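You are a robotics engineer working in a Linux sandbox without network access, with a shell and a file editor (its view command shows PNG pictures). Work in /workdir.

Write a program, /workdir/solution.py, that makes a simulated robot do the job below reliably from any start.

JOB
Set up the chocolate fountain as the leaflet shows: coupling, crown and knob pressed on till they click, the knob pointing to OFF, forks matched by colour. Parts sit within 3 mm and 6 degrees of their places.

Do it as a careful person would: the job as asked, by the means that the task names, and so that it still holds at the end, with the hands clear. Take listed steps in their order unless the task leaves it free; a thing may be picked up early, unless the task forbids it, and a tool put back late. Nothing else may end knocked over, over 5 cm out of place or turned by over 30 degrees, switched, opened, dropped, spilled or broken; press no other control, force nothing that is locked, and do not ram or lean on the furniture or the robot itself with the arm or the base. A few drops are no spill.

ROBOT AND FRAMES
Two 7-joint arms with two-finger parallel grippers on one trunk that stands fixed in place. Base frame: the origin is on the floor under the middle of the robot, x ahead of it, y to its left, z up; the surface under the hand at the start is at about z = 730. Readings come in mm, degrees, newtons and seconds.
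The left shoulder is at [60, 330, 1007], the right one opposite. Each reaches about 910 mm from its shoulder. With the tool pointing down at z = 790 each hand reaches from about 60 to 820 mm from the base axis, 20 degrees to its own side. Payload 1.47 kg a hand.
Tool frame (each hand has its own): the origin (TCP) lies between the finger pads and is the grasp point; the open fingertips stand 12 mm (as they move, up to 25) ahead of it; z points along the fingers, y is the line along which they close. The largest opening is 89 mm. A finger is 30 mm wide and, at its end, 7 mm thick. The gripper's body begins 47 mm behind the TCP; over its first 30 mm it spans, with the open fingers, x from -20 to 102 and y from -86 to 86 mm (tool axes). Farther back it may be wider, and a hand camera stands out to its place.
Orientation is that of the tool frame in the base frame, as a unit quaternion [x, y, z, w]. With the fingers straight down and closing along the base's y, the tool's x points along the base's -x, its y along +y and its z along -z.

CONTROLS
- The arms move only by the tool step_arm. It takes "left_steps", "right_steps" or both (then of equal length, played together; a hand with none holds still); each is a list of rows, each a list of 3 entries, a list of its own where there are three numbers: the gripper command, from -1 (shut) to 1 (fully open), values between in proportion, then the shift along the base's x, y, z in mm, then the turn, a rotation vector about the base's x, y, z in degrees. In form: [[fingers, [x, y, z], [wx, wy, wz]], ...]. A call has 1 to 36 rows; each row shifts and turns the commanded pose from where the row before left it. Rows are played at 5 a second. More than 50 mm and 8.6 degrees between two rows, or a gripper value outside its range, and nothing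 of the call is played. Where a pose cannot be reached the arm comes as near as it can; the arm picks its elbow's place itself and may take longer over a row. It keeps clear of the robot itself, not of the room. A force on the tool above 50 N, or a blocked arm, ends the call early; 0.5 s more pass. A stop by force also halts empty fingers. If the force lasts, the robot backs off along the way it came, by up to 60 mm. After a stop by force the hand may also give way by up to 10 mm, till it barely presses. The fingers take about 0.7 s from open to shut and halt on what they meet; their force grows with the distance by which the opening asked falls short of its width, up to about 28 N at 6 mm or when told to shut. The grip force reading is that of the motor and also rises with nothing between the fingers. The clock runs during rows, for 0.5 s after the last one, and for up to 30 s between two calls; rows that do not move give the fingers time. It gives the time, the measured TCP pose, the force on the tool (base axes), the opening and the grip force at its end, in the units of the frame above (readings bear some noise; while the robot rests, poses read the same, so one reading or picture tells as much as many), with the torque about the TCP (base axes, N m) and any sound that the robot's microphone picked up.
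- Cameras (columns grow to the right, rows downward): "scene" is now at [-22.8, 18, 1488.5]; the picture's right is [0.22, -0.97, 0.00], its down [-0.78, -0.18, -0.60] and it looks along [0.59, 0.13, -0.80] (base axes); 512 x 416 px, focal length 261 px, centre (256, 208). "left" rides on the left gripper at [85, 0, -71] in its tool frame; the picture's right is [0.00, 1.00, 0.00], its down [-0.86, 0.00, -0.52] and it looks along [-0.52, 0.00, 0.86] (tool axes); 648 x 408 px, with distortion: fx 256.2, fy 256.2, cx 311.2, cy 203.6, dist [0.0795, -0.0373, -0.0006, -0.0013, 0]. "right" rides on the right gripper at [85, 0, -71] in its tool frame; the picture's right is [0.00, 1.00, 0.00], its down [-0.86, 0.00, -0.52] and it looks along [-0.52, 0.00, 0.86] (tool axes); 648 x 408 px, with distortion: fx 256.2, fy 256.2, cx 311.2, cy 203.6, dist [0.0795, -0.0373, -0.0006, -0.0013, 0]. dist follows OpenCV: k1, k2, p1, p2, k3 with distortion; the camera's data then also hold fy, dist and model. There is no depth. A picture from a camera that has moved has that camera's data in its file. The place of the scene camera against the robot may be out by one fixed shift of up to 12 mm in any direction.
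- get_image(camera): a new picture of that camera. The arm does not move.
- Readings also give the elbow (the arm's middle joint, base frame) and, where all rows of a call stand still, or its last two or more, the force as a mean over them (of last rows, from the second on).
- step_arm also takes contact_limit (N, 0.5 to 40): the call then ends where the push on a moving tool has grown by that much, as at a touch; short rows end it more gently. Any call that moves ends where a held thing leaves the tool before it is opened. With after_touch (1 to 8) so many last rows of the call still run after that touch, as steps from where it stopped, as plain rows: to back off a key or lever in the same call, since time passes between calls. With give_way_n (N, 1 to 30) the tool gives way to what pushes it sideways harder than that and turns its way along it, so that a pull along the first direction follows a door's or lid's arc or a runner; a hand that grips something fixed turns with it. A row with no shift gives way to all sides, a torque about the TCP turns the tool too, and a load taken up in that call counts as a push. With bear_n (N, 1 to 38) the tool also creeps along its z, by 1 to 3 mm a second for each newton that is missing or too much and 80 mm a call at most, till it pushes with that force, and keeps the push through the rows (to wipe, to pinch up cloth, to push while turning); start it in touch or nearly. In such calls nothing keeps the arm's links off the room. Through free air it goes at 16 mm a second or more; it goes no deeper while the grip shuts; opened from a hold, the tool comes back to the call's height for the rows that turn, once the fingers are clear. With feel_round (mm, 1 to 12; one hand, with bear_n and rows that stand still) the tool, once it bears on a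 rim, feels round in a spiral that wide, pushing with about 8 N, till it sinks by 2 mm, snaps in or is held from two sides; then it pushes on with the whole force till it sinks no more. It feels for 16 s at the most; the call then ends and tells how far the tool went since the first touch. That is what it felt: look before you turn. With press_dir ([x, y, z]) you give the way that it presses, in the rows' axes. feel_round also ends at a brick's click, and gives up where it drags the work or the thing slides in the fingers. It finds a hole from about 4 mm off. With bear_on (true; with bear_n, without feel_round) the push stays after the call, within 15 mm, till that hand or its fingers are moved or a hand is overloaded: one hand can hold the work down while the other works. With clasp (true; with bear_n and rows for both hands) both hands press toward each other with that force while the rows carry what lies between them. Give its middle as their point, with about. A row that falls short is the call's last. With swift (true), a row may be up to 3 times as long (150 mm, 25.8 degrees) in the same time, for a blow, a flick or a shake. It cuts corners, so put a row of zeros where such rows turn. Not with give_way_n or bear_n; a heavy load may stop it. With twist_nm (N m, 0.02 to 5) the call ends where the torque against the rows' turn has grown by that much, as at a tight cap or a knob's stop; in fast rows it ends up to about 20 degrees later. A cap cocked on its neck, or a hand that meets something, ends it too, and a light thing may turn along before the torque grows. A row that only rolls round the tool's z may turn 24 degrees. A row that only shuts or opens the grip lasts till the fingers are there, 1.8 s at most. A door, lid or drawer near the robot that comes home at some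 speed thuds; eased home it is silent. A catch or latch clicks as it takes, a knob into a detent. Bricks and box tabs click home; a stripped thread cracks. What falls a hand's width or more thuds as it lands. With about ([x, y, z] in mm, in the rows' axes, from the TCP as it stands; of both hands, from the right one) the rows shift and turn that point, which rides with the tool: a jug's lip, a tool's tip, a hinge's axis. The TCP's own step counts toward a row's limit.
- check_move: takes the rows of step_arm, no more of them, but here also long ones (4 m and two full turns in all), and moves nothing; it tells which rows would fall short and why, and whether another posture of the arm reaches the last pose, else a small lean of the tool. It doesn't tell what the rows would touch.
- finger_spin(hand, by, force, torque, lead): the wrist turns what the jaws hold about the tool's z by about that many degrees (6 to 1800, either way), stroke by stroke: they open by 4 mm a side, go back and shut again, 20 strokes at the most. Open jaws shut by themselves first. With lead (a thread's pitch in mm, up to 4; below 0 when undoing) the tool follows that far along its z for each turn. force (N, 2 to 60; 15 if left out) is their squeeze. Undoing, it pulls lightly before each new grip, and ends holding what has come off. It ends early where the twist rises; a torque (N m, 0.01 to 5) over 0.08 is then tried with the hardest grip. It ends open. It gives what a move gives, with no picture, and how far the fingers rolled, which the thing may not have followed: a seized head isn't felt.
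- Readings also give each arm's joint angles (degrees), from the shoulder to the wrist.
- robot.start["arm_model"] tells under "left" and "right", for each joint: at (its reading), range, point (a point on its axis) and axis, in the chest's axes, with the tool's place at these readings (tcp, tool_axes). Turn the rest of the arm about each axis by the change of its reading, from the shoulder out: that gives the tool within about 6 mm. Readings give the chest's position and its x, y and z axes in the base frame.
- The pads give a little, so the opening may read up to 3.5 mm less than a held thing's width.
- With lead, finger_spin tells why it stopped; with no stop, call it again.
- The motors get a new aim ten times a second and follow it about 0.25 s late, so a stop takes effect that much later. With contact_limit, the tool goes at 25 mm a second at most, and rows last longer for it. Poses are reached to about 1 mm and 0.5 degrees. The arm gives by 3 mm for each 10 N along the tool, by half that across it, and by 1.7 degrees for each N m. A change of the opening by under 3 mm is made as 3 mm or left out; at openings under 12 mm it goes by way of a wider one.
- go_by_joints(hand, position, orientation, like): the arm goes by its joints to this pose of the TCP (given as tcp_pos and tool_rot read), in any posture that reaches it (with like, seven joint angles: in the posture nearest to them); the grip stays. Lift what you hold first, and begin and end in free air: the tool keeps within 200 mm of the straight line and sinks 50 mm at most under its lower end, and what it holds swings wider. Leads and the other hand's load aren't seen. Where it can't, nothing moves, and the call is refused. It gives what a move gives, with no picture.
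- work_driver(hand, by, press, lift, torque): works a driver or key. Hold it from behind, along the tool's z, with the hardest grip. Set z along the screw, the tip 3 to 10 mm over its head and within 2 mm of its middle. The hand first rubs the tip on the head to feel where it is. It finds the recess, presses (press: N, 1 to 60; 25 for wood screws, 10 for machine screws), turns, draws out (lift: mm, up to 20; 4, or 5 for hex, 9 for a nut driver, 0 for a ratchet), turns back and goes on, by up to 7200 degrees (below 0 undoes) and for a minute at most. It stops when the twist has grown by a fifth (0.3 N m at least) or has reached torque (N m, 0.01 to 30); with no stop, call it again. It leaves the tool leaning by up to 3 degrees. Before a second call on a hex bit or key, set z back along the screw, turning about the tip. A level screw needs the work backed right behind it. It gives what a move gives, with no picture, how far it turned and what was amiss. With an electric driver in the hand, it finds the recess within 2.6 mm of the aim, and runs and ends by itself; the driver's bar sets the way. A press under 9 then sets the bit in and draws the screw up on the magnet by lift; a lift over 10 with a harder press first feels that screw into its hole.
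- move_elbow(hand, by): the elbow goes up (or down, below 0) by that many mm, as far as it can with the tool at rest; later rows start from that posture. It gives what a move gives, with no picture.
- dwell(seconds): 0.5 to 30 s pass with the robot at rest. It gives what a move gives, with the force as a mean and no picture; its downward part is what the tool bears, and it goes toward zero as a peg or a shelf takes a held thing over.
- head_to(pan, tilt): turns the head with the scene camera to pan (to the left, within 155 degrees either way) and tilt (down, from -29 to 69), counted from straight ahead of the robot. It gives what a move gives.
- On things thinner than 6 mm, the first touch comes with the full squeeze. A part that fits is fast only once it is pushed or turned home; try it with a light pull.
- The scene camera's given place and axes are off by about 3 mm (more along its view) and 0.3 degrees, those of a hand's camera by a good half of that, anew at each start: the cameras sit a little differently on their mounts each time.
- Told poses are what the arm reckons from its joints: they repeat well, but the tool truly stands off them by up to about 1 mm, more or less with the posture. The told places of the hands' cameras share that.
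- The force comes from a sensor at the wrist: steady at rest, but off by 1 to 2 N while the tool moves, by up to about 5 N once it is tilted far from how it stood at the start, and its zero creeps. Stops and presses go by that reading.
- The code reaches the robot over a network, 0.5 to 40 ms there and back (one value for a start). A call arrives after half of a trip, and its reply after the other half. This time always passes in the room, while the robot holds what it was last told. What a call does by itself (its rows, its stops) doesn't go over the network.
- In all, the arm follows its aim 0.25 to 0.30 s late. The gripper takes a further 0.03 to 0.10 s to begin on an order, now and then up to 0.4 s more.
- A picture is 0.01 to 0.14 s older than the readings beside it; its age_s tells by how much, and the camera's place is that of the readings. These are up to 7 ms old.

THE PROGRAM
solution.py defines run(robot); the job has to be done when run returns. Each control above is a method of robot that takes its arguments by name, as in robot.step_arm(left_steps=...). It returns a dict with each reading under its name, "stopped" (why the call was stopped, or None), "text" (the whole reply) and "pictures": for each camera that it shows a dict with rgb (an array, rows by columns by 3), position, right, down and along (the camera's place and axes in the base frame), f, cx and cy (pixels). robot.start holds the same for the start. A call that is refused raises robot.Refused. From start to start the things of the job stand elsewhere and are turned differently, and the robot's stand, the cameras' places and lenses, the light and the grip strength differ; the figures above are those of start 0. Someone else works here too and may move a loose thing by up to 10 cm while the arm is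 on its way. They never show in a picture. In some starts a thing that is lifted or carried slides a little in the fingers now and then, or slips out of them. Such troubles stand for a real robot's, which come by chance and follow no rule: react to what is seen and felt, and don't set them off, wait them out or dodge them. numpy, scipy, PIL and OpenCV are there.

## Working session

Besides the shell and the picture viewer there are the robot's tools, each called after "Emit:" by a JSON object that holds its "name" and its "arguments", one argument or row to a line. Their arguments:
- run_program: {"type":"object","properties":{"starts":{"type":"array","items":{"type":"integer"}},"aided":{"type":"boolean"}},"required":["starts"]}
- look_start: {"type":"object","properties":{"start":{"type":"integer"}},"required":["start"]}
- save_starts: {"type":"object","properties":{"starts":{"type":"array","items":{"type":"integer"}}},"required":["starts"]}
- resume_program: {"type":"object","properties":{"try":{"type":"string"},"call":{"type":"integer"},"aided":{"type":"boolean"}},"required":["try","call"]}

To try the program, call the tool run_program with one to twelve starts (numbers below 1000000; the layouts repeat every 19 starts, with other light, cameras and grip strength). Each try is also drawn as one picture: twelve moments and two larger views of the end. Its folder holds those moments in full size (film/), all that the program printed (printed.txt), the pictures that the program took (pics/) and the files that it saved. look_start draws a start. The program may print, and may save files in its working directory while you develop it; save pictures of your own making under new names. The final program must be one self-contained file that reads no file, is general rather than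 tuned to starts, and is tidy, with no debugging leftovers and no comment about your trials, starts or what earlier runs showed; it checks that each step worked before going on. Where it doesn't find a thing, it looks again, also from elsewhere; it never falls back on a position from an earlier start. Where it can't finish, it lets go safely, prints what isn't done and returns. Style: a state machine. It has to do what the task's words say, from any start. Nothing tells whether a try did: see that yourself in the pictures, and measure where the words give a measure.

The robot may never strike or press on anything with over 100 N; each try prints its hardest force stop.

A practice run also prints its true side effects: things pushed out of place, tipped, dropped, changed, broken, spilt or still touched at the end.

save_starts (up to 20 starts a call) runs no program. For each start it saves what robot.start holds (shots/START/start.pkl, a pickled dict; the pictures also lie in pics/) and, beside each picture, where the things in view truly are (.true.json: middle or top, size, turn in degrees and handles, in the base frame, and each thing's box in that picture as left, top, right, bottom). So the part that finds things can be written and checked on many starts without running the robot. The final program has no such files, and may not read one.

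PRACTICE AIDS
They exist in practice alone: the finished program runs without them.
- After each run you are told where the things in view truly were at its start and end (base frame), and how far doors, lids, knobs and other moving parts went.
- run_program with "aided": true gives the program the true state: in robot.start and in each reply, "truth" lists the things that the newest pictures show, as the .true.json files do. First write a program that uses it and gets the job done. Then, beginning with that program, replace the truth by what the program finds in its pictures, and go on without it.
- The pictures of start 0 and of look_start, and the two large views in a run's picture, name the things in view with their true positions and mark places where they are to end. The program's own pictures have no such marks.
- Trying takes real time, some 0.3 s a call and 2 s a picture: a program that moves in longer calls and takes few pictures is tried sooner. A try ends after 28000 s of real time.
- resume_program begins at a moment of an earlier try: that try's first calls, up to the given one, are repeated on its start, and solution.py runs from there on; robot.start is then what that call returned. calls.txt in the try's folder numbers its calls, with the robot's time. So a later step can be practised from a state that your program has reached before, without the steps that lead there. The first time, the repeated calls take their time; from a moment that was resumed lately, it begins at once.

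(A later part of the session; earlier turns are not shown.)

```bash
cd /workdir; ls; wc -l src/*.py; cat build.sh; cat src/a_shapes.py
```

```text
build.sh
dev
pics
runs
shots
solution.py
src
start0
tmp
  342 src/a_shapes.py
  445 src/b_vision.py
  122 src/c_table.py
  220 src/d_arm.py
  144 src/e_plan.py
  303 src/f_job.py
 1576 total
#!/bin/bash
# build.sh [dev] : joins the modules into solution.py
cd /workdir; cat src/*.py > solution.py
[ "$1" = dev ] && cat dev/hooks.py >> solution.py
python3 -c "import ast;ast.parse(open('solution.py').read())" && wc -l solution.py
"""Sets up the chocolate fountain as its leaflet shows.

The hand cameras find each part by fitting its known shape to the edges in the pictures.
A state machine takes the parts in the leaflet's order through the states
FIND, PICK, CARRY, SEAT, PRESS and CHECK, and goes back to FIND when a step has failed.
Lengths are in mm, angles in degrees, forces in N.
"""
from dataclasses import dataclass, field
from enum import Enum, auto
from functools import cache, cached_property
from itertools import permutations

import cv2
import numpy as np
from scipy.spatial.transform import Rotation

UP = np.array([0.0, 0.0, 1.0])
TABLE = 730.0
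BOARD_HEIGHT = 10.0


# ---------------------------------------------------------------- poses

def unit(v):
    v = np.asarray(v, float)
    return v / (np.linalg.norm(v, axis=-1, keepdims=True) + 1e-12)


def turn(axis, degrees):
    return Rotation.from_rotvec(unit(axis) * degrees, degrees=True).as_matrix()


def yaw(degrees):
    return turn(UP, degrees)


def pitch(degrees):
    return turn([0, 1, 0], degrees)


def angle_between(a, b):
    return np.degrees(np.arccos(np.clip(unit(a) @ unit(b), -1, 1)))


def turn_onto(a, b):
    """The shortest turn that takes direction a to direction b."""
    axis = np.cross(unit(a), unit(b))
    return turn(axis if np.linalg.norm(axis) > 1e-9 else [0, 1, 0], angle_between(a, b))


def heading(v):
    return np.degrees(np.arctan2(v[1], v[0]))


def wrap(degrees):
    return (degrees + 180) % 360 - 180


class Pose:
    """A place p and axes R. Calling it takes points from its own frame to the outer one."""

    def __init__(self, p=(0, 0, 0), R=None):
        self.p = np.array(p, float)
        self.R = np.eye(3) if R is None else R

    def __call__(self, points):
        return np.asarray(points, float) @ self.R.T + self.p

    def __matmul__(self, other):
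        return Pose(self(other.p), self.R @ other.R)

    def local(self, points):
        return (np.asarray(points, float) - self.p) @ self.R

    def inverse(self):
        return Pose(-self.p @ self.R, self.R.T)

    def shifted(self, by):
        return Pose(self.p + by, self.R)

    def turned(self, R, about):
        return Pose(about + R @ (self.p - about), R @ self.R)

    @property
    def axis(self):
        return self.R[:, 2]

    @property
    def tilt(self):
        return angle_between(self.axis, UP)


# ---------------------------------------------------------------- shapes

class Shape:
    """What fitting and planning ask of a solid, all in the solid's own frame."""

    middle = np.zeros(3)
    reach = 0.0

    def distance(self, points):
        """Signed distance from each point to the surface."""
        raise NotImplementedError

    def edges(self, eye):
        """Points, tangents and weights of the edges that face the eye."""
        raise NotImplementedError

    def hides(self, points, eye):
        """For each point, whether the solid stands between it and the eye."""
        ray = unit(eye - points)
        nearest = ((self.middle - points) * ray).sum(1)
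        miss = np.linalg.norm(points + nearest[:, None] * ray - self.middle, axis=1)
        near = np.flatnonzero((miss < self.reach) & (nearest > -self.reach))
        hidden = np.zeros(len(points), bool)
        travelled = np.maximum(nearest[near] - self.reach, 1.2)
        for _ in range(30):
            if not len(near):
                break
            gap = self.distance(points[near] + travelled[:, None] * ray[near])
            hidden[near[gap < -0.3]] = True
            travelled = travelled + np.maximum(gap, 1.2)
            going = (gap >= -0.3) & (travelled < nearest[near] + self.reach)
            near, travelled = near[going], travelled[going]
        return hidden


class Lathe(Shape):
    """A solid of revolution about z, given by its (radius, height) section, anticlockwise."""

    CELL, MARGIN = 0.25, 12.0

    def __init__(self, *section):
        self.section = np.array(section, float)
        self.radius, self.height = self.section.max(0)
        self.middle = UP * self.height / 2
        self.reach = np.hypot(self.radius, self.height / 2)
        self.sides = np.roll(self.section, -1, 0) - self.section
        self.normals = unit(self.sides[:, ::-1] * [1, -1])

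    @cached_property
    def distances(self):
        width = int((self.radius + self.MARGIN) / self.CELL)
        solid = np.zeros((int((self.height + 2 * self.MARGIN) / self.CELL), 2 * width), np.uint8)
        for side in (1, -1):
            corners = (self.section * [side, 1] + [0, self.MARGIN]) / self.CELL + [width, 0]
            cv2.fillPoly(solid, [np.round(corners).astype(np.int32)], 1)
        outside, inside = (cv2.distanceTransform(m, cv2.DIST_L2, 5) for m in (1 - solid, solid))
        return (outside - np.maximum(inside - 1, 0))[:, width:] * self.CELL

    def distance(self, points):
        rows, columns = self.distances.shape
        r = np.hypot(points[..., 0], points[..., 1]) / self.CELL
        z = (points[..., 2] + self.MARGIN) / self.CELL
        i, j = np.clip(z, 0, rows - 1), np.minimum(r, columns - 1)
        beyond = np.hypot(z - i, r - j) * self.CELL
        return self.distances[(i + 0.5).astype(int), (j + 0.5).astype(int)] + beyond

    @cached_property
    def rims(self):
        """Points on the circular edges, their tangents and the normals of the faces at either side."""
        rows = []
        for k, (r, z) in enumerate(self.section):
            if r > 0:
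                count = int(np.clip(2.2 * r, 12, 64))
                a = (np.arange(count) + k / 3) * 2 * np.pi / count
                out = np.c_[np.cos(a), np.sin(a), 0 * a]
                faces = [n[0] * out + n[1] * UP for n in self.normals[[k - 1, k]]]
                rows.append([r * out + z * UP, np.cross(UP, out), *faces])
        return [np.vstack(column) for column in zip(*rows)]

    def edges(self, eye):
        points, tangents, before, after = self.rims
        front = [(face * (eye - points)).sum(1) > 0 for face in (before, after)]
        crease = np.clip(1.5 * (1 - (before * after).sum(1)), 0, 1) / 2
        weights = np.where(front[0] != front[1], 1.0, front[0] * crease)
        parts = [(points, tangents, weights)]
        bearing, away = np.arctan2(eye[1], eye[0]), np.hypot(eye[0], eye[1]) + 1e-9
        for (r, z), side, (outward, upward) in zip(self.section, self.sides, self.normals):
            cosine = (r - upward * (eye[2] - z) / max(outward, 1e-9)) / away
            if outward > 0.1 and abs(cosine) < 1:
                for a in bearing + np.arccos(cosine) * np.array([1, -1]):
                    out = np.array([np.cos(a), np.sin(a), 0])
                    start, run = r * out + z * UP, side[0] * out + side[1] * UP
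                    across = np.linalg.norm(np.cross(run, unit(eye - start)))
                    parts.append(line(start, start + run, int(across / 2.5)))
        return joined(parts)

    @cached_property
    def skin(self):
        """Evenly spread surface points and their normals."""
        area = np.cumsum(np.linalg.norm(self.sides, axis=1) * (self.section + self.sides / 2)[:, 0])
        share = np.interp((np.arange(400) + 0.5) / 400, np.r_[0, area / area[-1]], np.arange(len(area) + 1))
        k = share.astype(int)
        r, z = (self.section[k] + (share - k)[:, None] * self.sides[k]).T
        a = 2.39996 * np.arange(len(k))
        out = np.c_[np.cos(a), np.sin(a), 0 * a]
        return r[:, None] * out + z[:, None] * UP, self.normals[k, :1] * out + self.normals[k, 1:] * UP

    @cached_property
    def lying_tilts(self):
        """The tilts at which the solid can lie on its side: along the long sides of its hull."""
        hull = cv2.convexHull(self.section.astype(np.float32))[:, 0]
        sides = np.roll(hull, -1, 0) - hull
        return [90 - np.degrees(np.arctan2(dr, dz)) for dr, dz in sides if dz > 0.3 * self.height]

    def lowest(self, R):
        """The point that is lowest when the solid is turned by R."""
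        points = np.outer(self.section[:, 0], -unit(R[2] * [1, 1, 0])) + np.outer(self.section[:, 1], UP)
        return points[(points @ R[2]).argmin()]

    def resting(self, middle, R, level):
        """The pose with its middle over the given one and its lowest point at the level."""
        return Pose([*(middle - R @ self.middle)[:2], level - R[2] @ self.lowest(R)], R)


class Block(Shape):
    """A box between two corners; only its top shows edges, short of the rounded corners."""

    def __init__(self, low, high):
        self.low, self.high = np.array(low, float), np.array(high, float)
        self.middle, self.half = (self.low + self.high) / 2, (self.high - self.low) / 2
        self.reach = np.linalg.norm(self.half)

    def distance(self, points):
        over = np.abs(points - self.middle) - self.half
        return np.linalg.norm(np.maximum(over, 0), axis=-1) + np.minimum(over.max(-1), 0)

    def edges(self, eye):
        parts = []
        for k in (0, 1):
            along = np.eye(3)[1 - k] * max(self.half[1 - k] - 15, 5)
            for out in np.eye(3)[k] * [[1], [-1]]:
                top = self.middle + (out + UP) * self.half
                level = top - 2 * UP * self.half if out @ (eye - top) > 0 else top
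                parts.append(line(level - along, level + along, int(self.half[1 - k] / 4)))
        return joined(parts)


class Group(Shape):
    """Several solids, each at its own place."""

    def __init__(self, *members):
        self.members = [(shape, np.array(place, float)) for shape, place in members]
        self.middle = self.members[0][0].middle + self.members[0][1]
        self.reach = max(np.linalg.norm(s.middle + p - self.middle) + s.reach for s, p in self.members)

    def distance(self, points):
        return np.min([shape.distance(points - place) for shape, place in self.members], axis=0)

    def edges(self, eye):
        found = [(shape.edges(eye - place), place) for shape, place in self.members]
        return joined([(points + place, *rest) for (points, *rest), place in found])

    def hides(self, points, eye):
        return np.any([shape.hides(points - place, eye - place) for shape, place in self.members], axis=0)


def line(start, end, count):
    start, end = np.array(start, float), np.array(end, float)
    points = start + (np.arange(count)[:, None] + 0.5) / max(count, 1) * (end - start)
    return points, np.tile(unit(end - start), (count, 1)), np.ones(count)


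def joined(parts):
    points, tangents, weights = (np.concatenate(column) for column in zip(*parts))
    return points[weights > 0.1], tangents[weights > 0.1], weights[weights > 0.1]


# ---------------------------------------------------------------- the things of the job

def tier(rim, collar):
    knee = (rim + collar) / 2 + 1
    return Lathe((collar - 4, 15), (knee, 9), (rim - 2, 0), (rim, 0), (rim, 2.5), (knee, 13), (collar, 18),
                 (collar, 26), (collar - 4, 26))


CUP = Lathe((0, 0), (23, 0), (27.5, 37), (24.8, 37), (24, 28), (0, 28))
FORK = Lathe((0, 0), (1.5, 0), (1.5, 73), (3, 73), (6, 80), (6, 117), (4, 121), (0, 121))
TUBE = Lathe((4.5, 20), (8, 20), (8, 62), (9.5, 62), (9.5, 72), (8, 72), (4.5, 67))
TUBES = [(12, 130), (50, 96), (50, -96), (12, -130)]
WELLS = [(-61.5, 113), (-61.5, -113)]
STEM = (-93, 0)
FORK_COLOURS = ("green", "blue", "yellow", "red")

# The base's frame stands on the table under the drive shaft: x to the back, y to the left.
BASE = Group((Block((-115, -150, 0), (70, 150, 20)), (0, 0, 0)),
             (Lathe((0, 20), (52, 20), (52, 66), (41, 66), (38.5, 63.5), (38.5, 60), (3.7, 60), (3.7, 72), (0, 72)),
              (0, 0, 0)),
             (Lathe((0, 20), (3, 20), (3, 31), (0, 31)), (*STEM, 0)),
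             *[(Lathe((0, 19), (24.6, 19), (24.6, 20), (0, 20)), (*well, 0)) for well in WELLS],
             *[(TUBE, (*tube, 0)) for tube in TUBES])
TIER_BOARD = Group((Block((-155, -130, 0), (155, 130, BOARD_HEIGHT)), (0, 0, 0)))
FORK_BOARD = Group((Block((-155, -125, 0), (155, 125, BOARD_HEIGHT)), (0, 0, 0)),
                   (Block((-15, -112, 0), (15, 112, 40)), (130, 0, BOARD_HEIGHT)))
LEAFLET = Block((0, -225, 0), (100, 225, 335))


@dataclass(eq=False)
class Part:
    name: str
    shape: Lathe
    colour: str
    bands: list                  # where it may be gripped: lowest and highest level, and the width there
    seat: tuple                  # its origin when assembled, in the base's frame
    travel: float                # how far it slides down onto its seat
    press: tuple = None          # if it clicks on: the level of its top and the opening to press there with
    drag: float = 0.0            # the friction that it meets on the way down
    pose: Pose = None
    placed: bool = False

    @property
    def most_short(self):
        """How far above its seat it may be let go."""
        return self.travel / 2 if self.press else 2.0


def parts_of_leaflet():
    """The parts in the order in which the leaflet puts them on."""
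    knob = Lathe((0, 0), (14.4, 0), (14.4, 17), (13.6, 18), (0, 18))
    coupling = Lathe((0, 12), (4.2, 12), (4.2, 2), (6.3, 0), (10.5, 0), (10.5, 14), (3.6, 14), (3.6, 28), (0, 28))
    basin = Lathe((12, 0), (38, 0), (38, 6), (78, 27), (78, 39), (75, 39), (74, 29), (37, 9), (37, 4.5), (29, 4.5),
                  (29, 19), (26, 17), (26, 4.5), (12, 4.5))
    auger = Lathe((0, 0), (11, 0), (11, 100), (5, 100), (5, 106), (2.7, 112), (0, 112))
    tower = Lathe((14.5, 0), (25, 0), (25, 47), (22, 47), (22, 76), (19, 76), (19, 105), (16, 105), (16, 125),
                  (12.5, 125), (12.5, 2))
    crown = Lathe((18.5, 0), (20, 0), (20, 9), (22.4, 9), (22.4, 18), (15, 18), (12, 15), (12, 9), (16.5, 9), (16.5, 2))
    return [
        Part("knob", knob, "white", [(0, 18, 28.8)], (*STEM, 20), 11, press=(18, 0)),
        Part("coupling", coupling, "black", [(0, 14, 21)], (0, 0, 60), 12, press=(28, 0), drag=8),
        Part("basin", basin, "steel", [(7, 19, 58)], (0, 0, 60), 28),
        Part("auger", auger, "white", [(55, 100, 22)], (0, 0, 74), 14),
        Part("tower", tower, "steel", [(105, 125, 32), (76, 105, 38)], (0, 0, 64.5), 122),
        Part("large tier", tier(58, 26.5), "steel", [(18, 26, 53)], (0, 0, 96.5), 93),
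        Part("middle tier", tier(48, 23.5), "steel", [(18, 26, 47)], (0, 0, 125), 65),
        Part("small tier", tier(38, 20.5), "steel", [(18, 26, 41)], (0, 0, 153.5), 36),
        Part("crown", crown, "steel", [(9, 18, 44.8)], (0, 0, 181.5), 8, press=(18, 30)),
        Part("raspberries", CUP, "any", [(25, 37, 55)], (*WELLS[0], 9), 11),
        Part("marshmallows", CUP, "any", [(25, 37, 55)], (*WELLS[1], 9), 11),
        *[Part(f"{colour} fork", FORK, colour, [(82, 117, 12)], None, 52) for colour in FORK_COLOURS],
    ]
```

```bash
cd /workdir; cat src/b_vision.py
```

```text
# ---------------------------------------------------------------- pictures

CAMERA = np.array([85.0, 0.0, -71.0])


def fingertip(opening):
    """How far the fingertips stand ahead of the TCP; the fingers swing on 55 mm links."""
    return np.sqrt(55 ** 2 - (opening / 2 - 9) ** 2) - 30


def corners(x, y, z):
    return np.array(np.meshgrid(x, y, z), float).reshape(3, -1).T


@dataclass
class Calibration:
    """A hand camera's offset from its mount (camera axes) and how warm it shows wood."""
    shift: np.ndarray = field(default_factory=lambda: np.zeros(3))
    warmth: float = 0.6


class Picture:
    """A hand camera's picture, freed of lens distortion."""

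    BINS = 8

    def __init__(self, data, tool, opening, calibration):
        self.tool, self.opening, self.calibration = tool, opening, calibration
        self.focal = np.array([data["f"], data.get("fy", data["f"])])
        self.centre = np.array([data["cx"], data["cy"]])
        axes = np.array([data["right"], data["down"], data["along"]], float).T
        self.camera = Pose(tool(CAMERA) + axes @ calibration.shift, axes)
        self.eye = self.camera.p
        lens = np.array([[self.focal[0], 0, self.centre[0]], [0, self.focal[1], self.centre[1]], [0, 0, 1]])
        self.size = np.array(data["rgb"].shape[1::-1])
        u, v = cv2.initUndistortRectifyMap(lens, np.array(data.get("dist", [0] * 5), float), None, lens,
                                           tuple(self.size), cv2.CV_32FC1)
        self.valid = (u > 2) & (v > 2) & (u < self.size[0] - 3) & (v < self.size[1] - 16)
        sharp = cv2.remap(data["rgb"], u, v, cv2.INTER_CUBIC, borderMode=cv2.BORDER_REPLICATE)
        self.rgb = cv2.GaussianBlur(sharp.astype(np.float32), (0, 0), 0.6)

    def project(self, points):
        q = self.camera.local(points)
        return q[..., :2] / np.maximum(q[..., 2:], 1) * self.focal + self.centre

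    def ray(self, pixels):
        flat = (np.asarray(pixels, float) - self.centre) / self.focal
        return unit(np.concatenate([flat, np.ones_like(flat[..., :1])], -1) @ self.camera.R.T)

    def on_level(self, pixels, height):
        ray = self.ray(pixels)
        return self.eye + ray * (height - self.eye[2]) / np.minimum(ray[..., 2:], -1e-3)

    def at(self, layer, pixels):
        u, v = (np.clip(pixels[..., k] + 0.5, 0, self.size[k] - 1).astype(int) for k in (0, 1))
        return layer[v, u]

    @cached_property
    def fingers(self):
        """The pixels that the camera's own fingers cover."""
        mask = np.zeros(self.valid.shape, np.uint8)
        gap, tip = self.opening / 2, fingertip(self.opening)
        solids = [corners([-15, 16], [gap, gap + 7.5], [tip - 42, tip - 1]),
                  corners([-10, 9], [gap + 2, gap + 13], [tip - 45, tip - 7]),
                  np.vstack([corners([-16, 18], [gap + 4, gap + 14], [tip - 55, tip - 41]),
                             corners([-16, 16], [0.7 * gap + 5, 0.6 * gap + 48], [tip - 75, tip - 74])])]
        for solid in solids:
            for side in (1, -1):
                hull = cv2.convexHull(self.project(self.tool(solid * [1, side, 1])).astype(np.int32))
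                cv2.fillConvexPoly(mask, hull, 1)
        return cv2.dilate(mask, np.ones((3, 3))) > 0

    def shows(self, points, others=()):
        """For each point, whether it is in the picture and behind neither a finger nor another thing."""
        pixels = self.project(points)
        between = np.abs(self.tool.local(points)[..., 1]) < self.opening / 2 - 0.5
        seen = self.at(self.valid, pixels) & (between | ~self.at(self.fingers, pixels))
        for shape, pose in others:
            seen[seen] = ~shape.hides(pose.local(points[seen]), pose.local(self.eye))
        return seen

    @cached_property
    def chroma(self):
        """Warmth (red against blue) and greenness (green against the other two) of each pixel."""
        r, g, b = np.log(cv2.GaussianBlur(self.rgb, (0, 0), 0.7) + 4).transpose(2, 0, 1)
        return r - b, g - (r + b) / 2

    @cached_property
    def colours(self):
        """For each colour, how well each pixel matches it, from 0 to 1."""
        warm, green = self.chroma
        warm = warm - (self.calibration.warmth - 0.55)
        wood = ramp(warm, 0.22, 0.40) * ramp(green, -0.25, -0.12) * ramp(green, 0.36, 0.24)
        light = self.rgb.mean(2) + 4
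        light = light / np.percentile(light[wood > 0.5], 70) if (wood > 0.5).sum() > 500 else light / 110
        plain = (1 - wood) * ramp(np.abs(green), 0.3, 0.15) * ramp(warm, -0.5, -0.3)
        red = ramp(green, -0.2, -0.35) * ramp(warm, 0.2, 0.4)
        return dict(wood=wood, light=light, steel=plain, white=plain * ramp(light, 0.5, 0.9),
                    black=np.maximum(plain * ramp(light, 0.8, 0.45), ramp(light, 0.3, 0.15)),
                    red=red, blue=ramp(warm, -0.55, -0.8), any=1 - wood,
                    yellow=ramp(green, 0.25, 0.4) * ramp(warm, 0.6, 0.9),
                    green=ramp(green, 0.25, 0.4) * ramp(warm, 0.4, 0.1))

    @cached_property
    def edge_layers(self):
        """For each of BINS directions, how clear an edge across it lies within a pixel or so."""
        level = cv2.GaussianBlur(self.rgb.mean(2), (0, 0), 1.5) + 20
        du, dv = (cv2.Sobel(self.rgb, -1, *order, scale=1 / 8) / level[..., None] for order in ((1, 0), (0, 1)))
        a, b = (du * du - dv * dv).mean(2), 2 * (du * dv).mean(2)
        energy = np.hypot(a, b) + 1e-9
        layers = []
        for angle in np.arange(self.BINS) * 2 * np.pi / self.BINS:
            aligned = np.maximum((a * np.cos(angle) + b * np.sin(angle)) / energy, 0) ** 2
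            layer = (aligned * clarity(np.sqrt(energy))).astype(np.float32)
            layers.append(cv2.dilate(layer, cv2.getStructuringElement(cv2.MORPH_CROSS, (3, 3))))
        return np.dstack(layers)

    def nearest_edges(self, pixels, normals, span):
        """Offset along each normal to the likeliest edge within span pixels, and its clarity."""
        steps = np.arange(-span - 1, span + 1.1, 0.5)
        along = normals[:, ::-1] * [1, -1]
        grid = (pixels[:, None, None] + steps[:, None] * normals[:, None, None]
                + np.array([-1, 0, 1])[:, None, None] * along[:, None, None]).astype(np.float32)
        flat = grid.reshape(-1, len(steps), 2)
        strip = cv2.remap(self.rgb, flat[..., 0], flat[..., 1], cv2.INTER_LINEAR, borderMode=cv2.BORDER_REPLICATE)
        strip = strip.reshape(len(pixels), 3, len(steps), 3).mean(1)
        slope = np.sqrt(((strip[:, 2:] - strip[:, :-2]) ** 2).mean(2))
        before, here, after = slope[:, :-2], slope[:, 1:-1], slope[:, 2:]
        clear = clarity(here / (strip[:, 2:-2].mean(2) + 20)) * ((here > before) & (here >= after))
        offsets = steps[2:-2] + 0.25 * (before - after) / np.minimum(before - 2 * here + after, -1e-6)
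        best = (clear * np.sqrt(here) * np.exp(-(steps[2:-2] / span) ** 2)).argmax(1)
        rows = np.arange(len(pixels))
        return np.clip(offsets[rows, best], -span, span), clear[rows, best]

    def outline(self, shape, pose, others=()):
        """The visible edge points of a posed shape, their pixels, picture normals and weights."""
        eye = pose.local(self.eye)
        points, tangents, weights = shape.edges(eye)
        seen = self.shows(pose(points), others)
        seen[seen] = ~shape.hides(points[seen], eye)
        points, tangents = pose(points[seen]), tangents[seen] @ pose.R.T
        pixels = self.project(points)
        normals = unit(self.project(points + 0.1 * tangents) - pixels)[:, ::-1] * [1, -1]
        return points, pixels, normals, weights[seen]


def ramp(x, zero, one):
    return np.clip((x - zero) / (one - zero), 0, 1)


def clarity(contrast):
    return contrast ** 2 / (contrast ** 2 + 0.045 ** 2)


def calibrate(pictures):
    """Finds where a camera truly sits from the outline of its open fingers, and its colour cast."""
    gap = pictures[0].opening / 2 + 0.5
    rims = [([11, gap, 11.1], [-11, gap, 11.1], 10), ([-14.9, gap, 7], [-14.9, gap, -20], 14),
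            ([16, gap + 3.5, 10], [16, gap + 6.5, 10], 4), ([16, gap + 6.9, 10], [16, gap + 6.9, -2], 8)]
    points, tangents, _ = joined([line(np.multiply(a, [1, side, 1]), np.multiply(b, [1, side, 1]), count)
                                  for a, b, count in rims for side in (1, -1)])
    first = pictures[0]
    pixels = first.project(first.tool(points))
    normals = unit(first.project(first.tool(points + tangents)) - pixels)[:, ::-1] * [1, -1]
    inside = first.project(first.tool(np.outer(np.sign(points[:, 1]), [0, gap + 2, 0]) + [3, 0, 0]))
    normals *= np.sign(((pixels - inside) * normals).sum(1))[:, None]
    light = np.max([picture.rgb @ np.float32([1, 0, -0.7]) for picture in pictures], axis=0)
    slopes = [cv2.Sobel(light, -1, *order, scale=1 / 8) for order in ((1, 0), (0, 1))]
    shift = np.zeros(3)
    for spread, blur in (([6, 6, 11], 1.5), ([1, 1, 2], 0.5), ([0.2, 0.2, 0.4], 0.5)):
        shifts = shift + corners(*(np.linspace(-s, s, 17) for s in spread))
        seen = first.project(first.tool(points) - (shifts @ first.camera.R.T)[:, None]).astype(np.float32)
        rise = sum(cv2.remap(cv2.GaussianBlur(slope, (0, 0), blur), seen[..., 0], seen[..., 1], cv2.INTER_CUBIC)
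                   * normals[:, k] for k, slope in enumerate(slopes))
        shift = shifts[np.sqrt(np.maximum(rise, 0)).mean(1).argmax()]
    warm, green = np.concatenate([np.array(picture.chroma)[:, picture.valid] for picture in pictures], axis=1)
    return Calibration(shift, np.percentile(warm[(warm > 0.35) & (green > 0) & (green < 0.2)], 30))


# ---------------------------------------------------------------- fitting shapes to pictures

FREE = (20, 20, 20, 25, 25, 0.01)
STANDING = (20, 20, 0.5, 0.1, 0.1, 10)
COARSE, FINE = (6, 5, 4, 3, 2, 1.5, 1.5), (3, 2, 1.5, 1.5)


def fit(shape, pose, pictures, slack, spans=COARSE, others=(), axes=None, expected=None, level=None):
    """Moves a shape till its edges lie on those in the pictures.

    slack tells how far it is likely to lie from the expected pose: three shifts and three
    turns, along the given axes (its own if left out). With a level, it rests on that level.
    """
    expected = expected or pose
    axes = np.kron(np.eye(2), expected.R if axes is None else axes)
    stiffness = axes @ np.diag(np.r_[slack[:3], np.radians(slack[3:])] ** -2.0) @ axes.T
    for span in spans:
        pivot = pose(shape.middle)
        rows, gaps, trust = [], [], []
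        for picture in pictures:
            points, pixels, normals, weights = picture.outline(shape, pose, others)
            if len(points) < 8:
                continue
            offsets, clear = picture.nearest_edges(pixels, normals, span)
            gain = np.stack([((picture.project(points + 0.1 * step) - pixels) * normals).sum(1) * 10
                             for step in np.eye(3)], axis=1)
            rows.append(np.hstack([gain, np.cross(points - pivot, gain)]))
            gaps.append(offsets)
            trust.append(weights * clear * min(1.0, 60 / weights.sum()))
        if not rows:
            break
        if level is not None:
            foot = pose(shape.lowest(pose.R))
            rows.append([np.r_[UP, np.cross(foot - pivot, UP)] / 4])
            gaps.append([(level - foot[2]) / 4])
            trust.append([30.0])
        rows, gaps, trust = np.vstack(rows), np.concatenate(gaps), np.concatenate(trust)
        back = np.r_[expected(shape.middle) - pivot, Rotation.from_matrix(expected.R @ pose.R.T).as_rotvec()]
        step = np.zeros(6)
        for scale in (span, span / 2, span / 3):
            weighted = rows.T * trust / (1 + ((gaps - rows @ step) / scale) ** 2)
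            step = np.linalg.solve(weighted @ rows + stiffness, weighted @ gaps + stiffness @ back)
        pose = pose.turned(Rotation.from_rotvec(step[3:]).as_matrix(), pivot).shifted(step[:3])
    return pose


def edge_support(shape, pose, pictures, others=()):
    """The share of a shape's visible edges that the pictures show, from 0 to 1."""
    found, total = 0.0, 6.0
    for picture in pictures:
        _, pixels, normals, weights = picture.outline(shape, pose, others)
        if len(pixels):
            offsets, clear = picture.nearest_edges(pixels, normals, 1.5)
            found += weights @ (clear * np.exp(-(offsets / 1.2) ** 2))
            total += weights.sum()
    return found / total


def colour_support(shape, pose, colour, pictures, others=()):
    """The share of a shape's visible surface that has its colour; steel mirrors the table at its sides."""
    found, total = 0.0, 1.0
    points, normals = shape.skin
    for picture in pictures:
        eye = pose.local(picture.eye)
        facing = (normals * unit(eye - points)).sum(1)
        if colour == "steel":
            facing *= normals @ pose.R[2] > 0.5
        seen = (facing > 0.2) & picture.shows(pose(points), others) & ~shape.hides(points, eye)
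        found += facing[seen] @ picture.at(picture.colours[colour], picture.project(pose(points[seen])))
        total += facing[seen].sum()
    return found / total


def surround_support(shape, pose, pictures, others=()):
    """The share of wood in a band round a shape's outline, from 0 to 1."""
    found, total = 0.0, 1.0
    for picture in pictures:
        pixels = picture.project(pose(shape.rims[0]))
        directions = unit(np.c_[np.cos(np.arange(24) * np.pi / 12), np.sin(np.arange(24) * np.pi / 12)])
        band = pixels[(pixels @ directions.T).argmax(0)] + 4 * directions
        seen = picture.at(picture.valid & ~picture.fingers, band)
        found += picture.at(picture.colours["wood"], band)[seen].sum()
        total += seen.sum()
    return found / total


def fruit_share(pose, pictures):
    """How much of what a cup holds is red."""
    points = pose(corners(np.linspace(-13, 13, 6), np.linspace(-13, 13, 6), [35]))
    red = [picture.at(picture.colours["red"], picture.project(points))[picture.shows(points)] for picture in pictures]
    return np.concatenate(red).sum() / max(sum(map(len, red)), 1)


def along_mark(shape, pose, pictures):
    """The knob's pose, turned about its axis till its x runs along the red mark; None if no mark shows."""
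    top = corners(*[np.arange(-13, 13.1, 0.5)] * 2, [shape.height])
    top = top[np.hypot(top[:, 0], top[:, 1]) < 12.5]
    red = np.zeros(len(top))
    for picture in pictures:
        pixels = picture.project(pose(top)).astype(np.float32)[None]
        r, g, _ = cv2.remap(picture.rgb, pixels[..., 0], pixels[..., 1], cv2.INTER_LINEAR)[0].T
        share = (r - g) / (r + 10)
        red += (share - np.median(share)) / len(pictures)
    if red.max() < 0.2:
        return None
    weights = np.maximum(red - 0.4 * red.max(), 0)
    middle = weights @ top[:, :2] / weights.sum()
    spread = top[:, :2] - middle
    along = np.linalg.eigh(spread.T * weights @ spread)[1][:, 1]
    return pose @ Pose(R=yaw(heading(along * np.sign(along @ middle))))


def likeness(part, pose, pictures, others=()):
    """How much the pictures look like the part at this pose, from 0 to 1."""
    rating = edge_support(part.shape, pose, pictures, others)
    rating *= np.sqrt(colour_support(part.shape, pose, part.colour, pictures, others))
    if part.shape is CUP and (fruit_share(pose, pictures) > 0.3) != (part.name == "raspberries"):
        rating *= 0.3
    return rating


# ---------------------------------------------------------------- searching

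GRID = 3.0


def sweep(shape, R, places, picture):
    """For each place, the share of the shape's edges that the picture shows if it stands there."""
    ratings = np.zeros(len(places))
    cells = np.round(places[:, :2] / max(80, shape.reach)) @ [1000, 1]
    for cell in np.unique(cells):
        members = np.flatnonzero(cells == cell)
        pose = Pose(places[members].mean(0), R)
        points, _, normals, weights = picture.outline(shape, pose)
        every = max(len(points) // 80, 1)
        points, normals, weights = points[::every], normals[::every], weights[::every]
        bins = np.round(np.arctan2(normals[:, 1], normals[:, 0]) / np.pi * picture.BINS).astype(int) % picture.BINS
        pixels = picture.project(points + (places[members] - pose.p)[:, None])
        u, v = (np.clip(pixels[..., k] + 0.5, 0, picture.size[k] - 1).astype(int) for k in (0, 1))
        ratings[members] = picture.edge_layers[v, u, bins] @ weights / (weights.sum() + 8)
    return ratings


def peaks(ratings, places, apart, count):
    """Indices of the best rated places that lie some way from each other."""
    ratings, best = ratings.copy(), []
    while len(best) < count and len(ratings) and ratings.max() > 0:
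        best.append(ratings.argmax())
        ratings[np.linalg.norm(places - places[best[-1]], axis=1) < apart] = 0
    return best


def places_in_view(picture, step, height, area):
    low, high = area
    places = corners(np.arange(low[0], high[0], step), np.arange(low[1], high[1], step), [height])
    return places[picture.at(picture.valid & ~picture.fingers, picture.project(places))]


def find_base(pictures):
    """The base's pose, from pairs of coloured rings that lie as far apart as two of its tubes."""
    guesses = []
    for picture in pictures:
        rings = []
        for colour in ("red", "yellow", "green", "blue"):
            mask = (picture.colours[colour] > 0.5) & picture.valid & ~picture.fingers
            _, _, stats, centres = cv2.connectedComponentsWithStats(mask.astype(np.uint8))
            large = [k for k in np.argsort(-stats[:, 4])[1:5] if stats[k, 4] > 25]
            rings += [picture.on_level(centres[k], TABLE + 68)[:2] for k in large]
        for k, a in enumerate(rings):
            for b in rings[:k]:
                for c, d in ((np.array(c), np.array(d)) for c in TUBES for d in TUBES):
                    if np.linalg.norm(c - d) > 100 and abs(np.linalg.norm(a - b) - np.linalg.norm(c - d)) < 8:
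                        R = yaw(heading(a - b) - heading(c - d))
                        pose = Pose(np.r_[(a + b) / 2 - R[:2, :2] @ (c + d) / 2, TABLE], R)
                        guesses.append((sweep(BASE, R, pose.p[None], picture)[0], pose))
    poses = [fit(BASE, pose, pictures, STANDING) for _, pose in sorted(guesses, key=lambda g: -g[0])[:5]]
    return max(((edge_support(BASE, pose, pictures), pose) for pose in poses), key=lambda g: g[0], default=(0, None))


def find_board(shape, pictures, area):
    """A board's pose: its outline, with wood inside that is darker than the wood outside."""
    half = shape.members[0][0].half
    border = np.vstack([corners([-1, 1], np.linspace(-0.8, 0.8, 6), [0]), corners(np.linspace(-0.8, 0.8, 6), [-1, 1], [0])])
    outward = np.trunc(border)
    guesses = []
    for picture in pictures:
        places = places_in_view(picture, 4, TABLE, area)
        if len(places):
            inner, outer = (picture.project(places[:, None] + border * half + outward * by + UP * BOARD_HEIGHT)
                            for by in (-7, 14))
            light, wood = picture.colours["light"], picture.colours["wood"]
            darker = (picture.at(light, outer) > 1.15 * picture.at(light, inner)) * picture.at(wood, inner)
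            places = places[darker.mean(1) > 0.45]
        if len(places):
            ratings = sweep(shape, np.eye(3), places, picture)
            guesses += [Pose(places[k]) for k in peaks(ratings, places, 30, 2)]
    poses = [fit(shape, pose, pictures, STANDING) for pose in guesses]
    return sorted(((edge_support(shape, pose, pictures), pose) for pose in poses), key=lambda g: -g[0])


def plan_view(pictures, layer, places):
    """The mean of a colour layer over the pictures that show each place, and whether any does."""
    total, views = 0.0, 0.0
    for picture in pictures:
        pixels = picture.project(places)
        seen = picture.at(picture.valid & ~picture.fingers, pixels)
        total, views = total + seen * picture.at(picture.colours[layer], pixels), views + seen
    return total / np.maximum(views, 1), views > 0


def box_sum(layer, radius):
    return cv2.boxFilter(layer.astype(np.float32), -1, (2 * int(radius / GRID) + 1,) * 2, normalize=False)


def islands(part, R, pictures, ground, vacant):
    """Those vacant places of a grid above which a patch as wide as the part has its colour."""
    shape = part.shape
    rise = shape.height - 3 if abs(R[2, 2]) > 0.7 else R[2] @ (shape.middle - shape.lowest(R))
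    colour, seen = plan_view(pictures, part.colour, ground + rise * UP)
    return ground[vacant & (box_sum(colour, 0.7 * shape.radius) > 0.25 * box_sum(seen, 0.7 * shape.radius))]


def guesses_for(part, tilts, pictures, ground, vacant, count):
    """The likeliest rough poses of a part that rests with one of these tilts on a grid of places."""
    shape, guesses = part.shape, []
    for tilt in tilts:
        feet = islands(part, pitch(tilt), pictures, ground, vacant)
        for R in (yaw(a) @ pitch(tilt) for a in (range(0, 360, 15) if tilt % 180 else [0])):
            places = feet - UP * (R[2] @ shape.lowest(R)) - (R @ shape.middle) * [1, 1, 0]
            probes = shape.skin[0][shape.skin[1] @ R[2] > (0.5 if part.colour == "steel" else -0.5)] @ R.T
            share = plan_view(pictures, part.colour, places[:, None] + probes[::max(len(probes) // 12, 1)])[0].mean(1)
            likely = np.flatnonzero(share > 0.25)
            places, total, views = places[likely], np.zeros(len(likely)), np.full(len(likely), 0.3)
            for picture in pictures:
                seen = picture.shows(places + R @ shape.middle)
                if seen.any():
                    total[seen] += sweep(shape, R, places[seen], picture)
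                    views += seen
            ratings = total / views * np.sqrt(share[likely])
            guesses += [(ratings[k], Pose(places[k], R)) for k in peaks(ratings, places, 20, count)]
    middles = np.array([np.r_[pose(shape.middle), 15 * pose.axis] for _, pose in guesses])
    return [guesses[k][1] for k in peaks(np.array([rating for rating, _ in guesses]), middles, 20, count)]


def settle(part, guess, pictures, others, levels, thorough):
    """The best rated pose near a guess: flat on one of the levels, or else leaning or lying there."""
    shape, middle = part.shape, guess(part.shape.middle)
    flat = abs(guess.axis[2]) > 0.7
    R = turn_onto(guess.axis, UP * np.sign(guess.axis[2])) @ guess.R if flat else guess.R
    leans = [np.eye(3), guess.R @ R.T] if flat else [np.eye(3)]
    if thorough and flat:
        leans += [turn(yaw(a)[0], np.degrees(np.arctan(0.6 * BOARD_HEIGHT / shape.radius)) * 1.3) for a in range(0, 360, 60)]
    elif thorough:
        across = np.cross(UP, guess.axis)
        leans += [turn(across, 25), turn(across, -25), yaw(15), yaw(-15)]
    results = []
    for level in levels:
        if flat:
            pose = fit(shape, shape.resting(middle, R, level), pictures, STANDING, others=others)
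            results.append((1.06 * likeness(part, pose, pictures, others), pose))
        for lean in leans if level == min(levels) or not flat else []:
            pose = fit(shape, shape.resting(middle, lean @ R, level), pictures, FREE, others=others, level=level)
            results.append((likeness(part, pose, pictures, others), pose))
    return max(results, key=lambda result: result[0])
```

```bash
cd /workdir; cat src/c_table.py
```

```text
# ---------------------------------------------------------------- what stands on the table

class Table:
    """What is known of the table: its bare wood, the base, the boards and the parts."""

    AREA = ((150, -750), (1000, 850))
    SURE, LIKELY = 0.4, 0.15

    def __init__(self):
        self.parts = parts_of_leaflet()
        self.base, self.boards = None, []
        low, high = self.AREA
        x, y = np.meshgrid(np.arange(low[0], high[0], GRID), np.arange(low[1], high[1], GRID), indexing="ij")
        self.grid = np.dstack([x, y, np.full(x.shape, TABLE)])
        self.wood = np.ones(x.shape, bool)

    def fixtures(self):
        return [(BASE, self.base), *self.boards]

    def things(self, without=None):
        """Shapes and poses of all that is known, except one part."""
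        return self.fixtures() + [(part.shape, part.pose) for part in self.parts if part.pose and part is not without]

    def obstacles(self, without=None):
        """All that the arms keep clear of; the leaflet leans back behind the boards."""
        foot = np.mean([pose.p for _, pose in self.boards], axis=0) + [170, 0, 0]
        return self.things(without) + [(LEAFLET, Pose(foot, pitch(35)))]

    def floor(self, places):
        """The level of the table, board or base plate under each place."""
        levels = np.full(places.shape[:-1], TABLE)
        for shape, pose in self.fixtures():
            slab = shape.members[0][0]
            over = np.all(np.abs(pose.local(places) - slab.middle)[..., :2] < slab.half[:2], axis=-1)
            levels[over] = TABLE + slab.high[2]
        return levels

    def find_fixtures(self, pictures):
        """Finds the base and the boards, and where there is wood; tells whether all were found."""
        rating, self.base = find_base(pictures)
        if rating < 0.3:
            return False
        self.boards = []
        for shape in (FORK_BOARD, TIER_BOARD):
            apart = [(rating, pose) for rating, pose in find_board(shape, pictures, self.AREA)
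                     if all(np.linalg.norm(pose.p - other.p) > 220 for _, other in self.fixtures())]
            if not apart or apart[0][0] < 0.3:
                return False
            self.boards.append((shape, apart[0][1]))
        self.match_forks(pictures)
        bare = (plan_view(pictures, "wood", self.grid + 5 * UP)[0] < 0.5).astype(np.uint8)
        self.wood = cv2.morphologyEx(bare, cv2.MORPH_OPEN, np.ones((int(125 / GRID) | 1,) * 2)) == 0
        return True

    def match_forks(self, pictures):
        """Gives each fork the tube whose ring has its colour."""
        ring = np.array([yaw(a)[0] for a in range(0, 360, 30)]) * 7.5
        rings = self.base(np.array([ring + (*tube, 70) for tube in TUBES]))
        shares = np.array([plan_view(pictures, colour, rings)[0].mean(1) for colour in FORK_COLOURS])
        order = max(permutations(range(len(TUBES))), key=lambda order: shares[range(len(order)), order].sum())
        for part in self.parts:
            if part.shape is FORK:
                part.seat = (*TUBES[order[FORK_COLOURS.index(part.colour)]], 20)

    def vacant(self, part, ground, window):
        """Where on a window of the grid the part has room."""
        room = 0.6 * part.shape.radius
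        vacant = box_sum(~self.wood, room)[window] == 0
        vacant &= BASE.members[0][0].distance(self.base.local(ground)) > room
        for other in self.parts:
            if other.pose and other is not part and "fork" not in other.name:
                points = other.pose(other.shape.middle + np.outer([-0.3, 0, 0.3], UP * other.shape.height))
                away = np.linalg.norm(ground[..., None, :2] - points[:, :2], axis=-1).min(-1)
                vacant &= away > min(other.shape.radius, 60) + room
        return vacant

    def free_spots(self, part):
        """Level places with room all round, those nearest to the middle of the robot's reach first."""
        ground = self.grid[::6, ::6][box_sum(~self.wood, 90)[::6, ::6] == 0]
        around = self.floor(ground[:, None] + corners(*[[-1, 0, 1]] * 2, [0]) * (part.shape.reach + 12))
        ground[:, 2] = around.max(1)
        ground = ground[np.ptp(around, axis=1) == 0]
        room = np.min([shape.distance(pose.local(ground + 25 * UP)) for shape, pose in self.obstacles(part)
                       if shape is not TIER_BOARD], axis=0)
        rating = np.minimum(room - part.shape.reach, 70) - np.linalg.norm(ground[:, :2] - (460, part.pose.p[1] / 2), axis=1) / 5
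        return ground[peaks((rating + 1000) * (room > part.shape.reach + 15), ground, 90, 4)]

    def search(self, part, pictures, around=None, radius=0):
        """The rating and pose of the best match for a part, anywhere or within a radius."""
        window = (slice(None), slice(None))
        if around is not None:
            first, last = ((np.clip(around[:2] + by, *self.AREA) - self.AREA[0]) / GRID for by in (-radius, radius))
            window = tuple(slice(int(a), int(b) + 2) for a, b in zip(first, last))
        ground = self.grid[window].copy()
        ground[..., 2] = self.floor(ground)
        vacant = self.vacant(part, ground, window)
        best = (0.0, None)
        for tilts in ([0], part.shape.lying_tilts, [180]):
            if best[0] < self.SURE or part.name == "coupling":
                matches = [self.match(part, guess, pictures) for guess in guesses_for(part, tilts, pictures, ground, vacant, 3)]
                best = max([best, *matches], key=lambda match: match[0])
        return best

    def match(self, part, guess, pictures, thorough=False):
        """The rating and pose of the part as it best fits the pictures near a guess."""
        middle = guess(part.shape.middle)
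        others = [(shape, pose) for shape, pose in self.things(part)
                  if np.linalg.norm(pose(shape.middle) - middle) < shape.reach + 150 and shape is not TIER_BOARD]
        pictures = [picture for picture in pictures if picture.shows(guess(part.shape.skin[0][::20])).mean() > 0.4]
        pictures = sorted(pictures, key=lambda picture: np.linalg.norm(picture.eye - middle))[:3]
        levels = np.unique(self.floor(middle + corners(*[[-1, 0, 1]] * 2, [0]) * part.shape.radius))
        rating, pose = settle(part, guess, pictures, others, levels, thorough and len(levels) > 1)
        return rating * (0.5 + 0.5 * surround_support(part.shape, pose, pictures)), pose

    def find_parts(self, pictures):
        """Looks for the parts whose place isn't known, the plainest to see first."""
        order = ("basin", "raspberries", "marshmallows", "tier", "fork", "knob", "auger", "crown", "tower", "coupling")
        for part in (part for word in order for part in self.parts if word in part.name and not part.pose):
            rating, pose = self.search(part, pictures)
            part.pose = pose if rating > self.LIKELY else None
```

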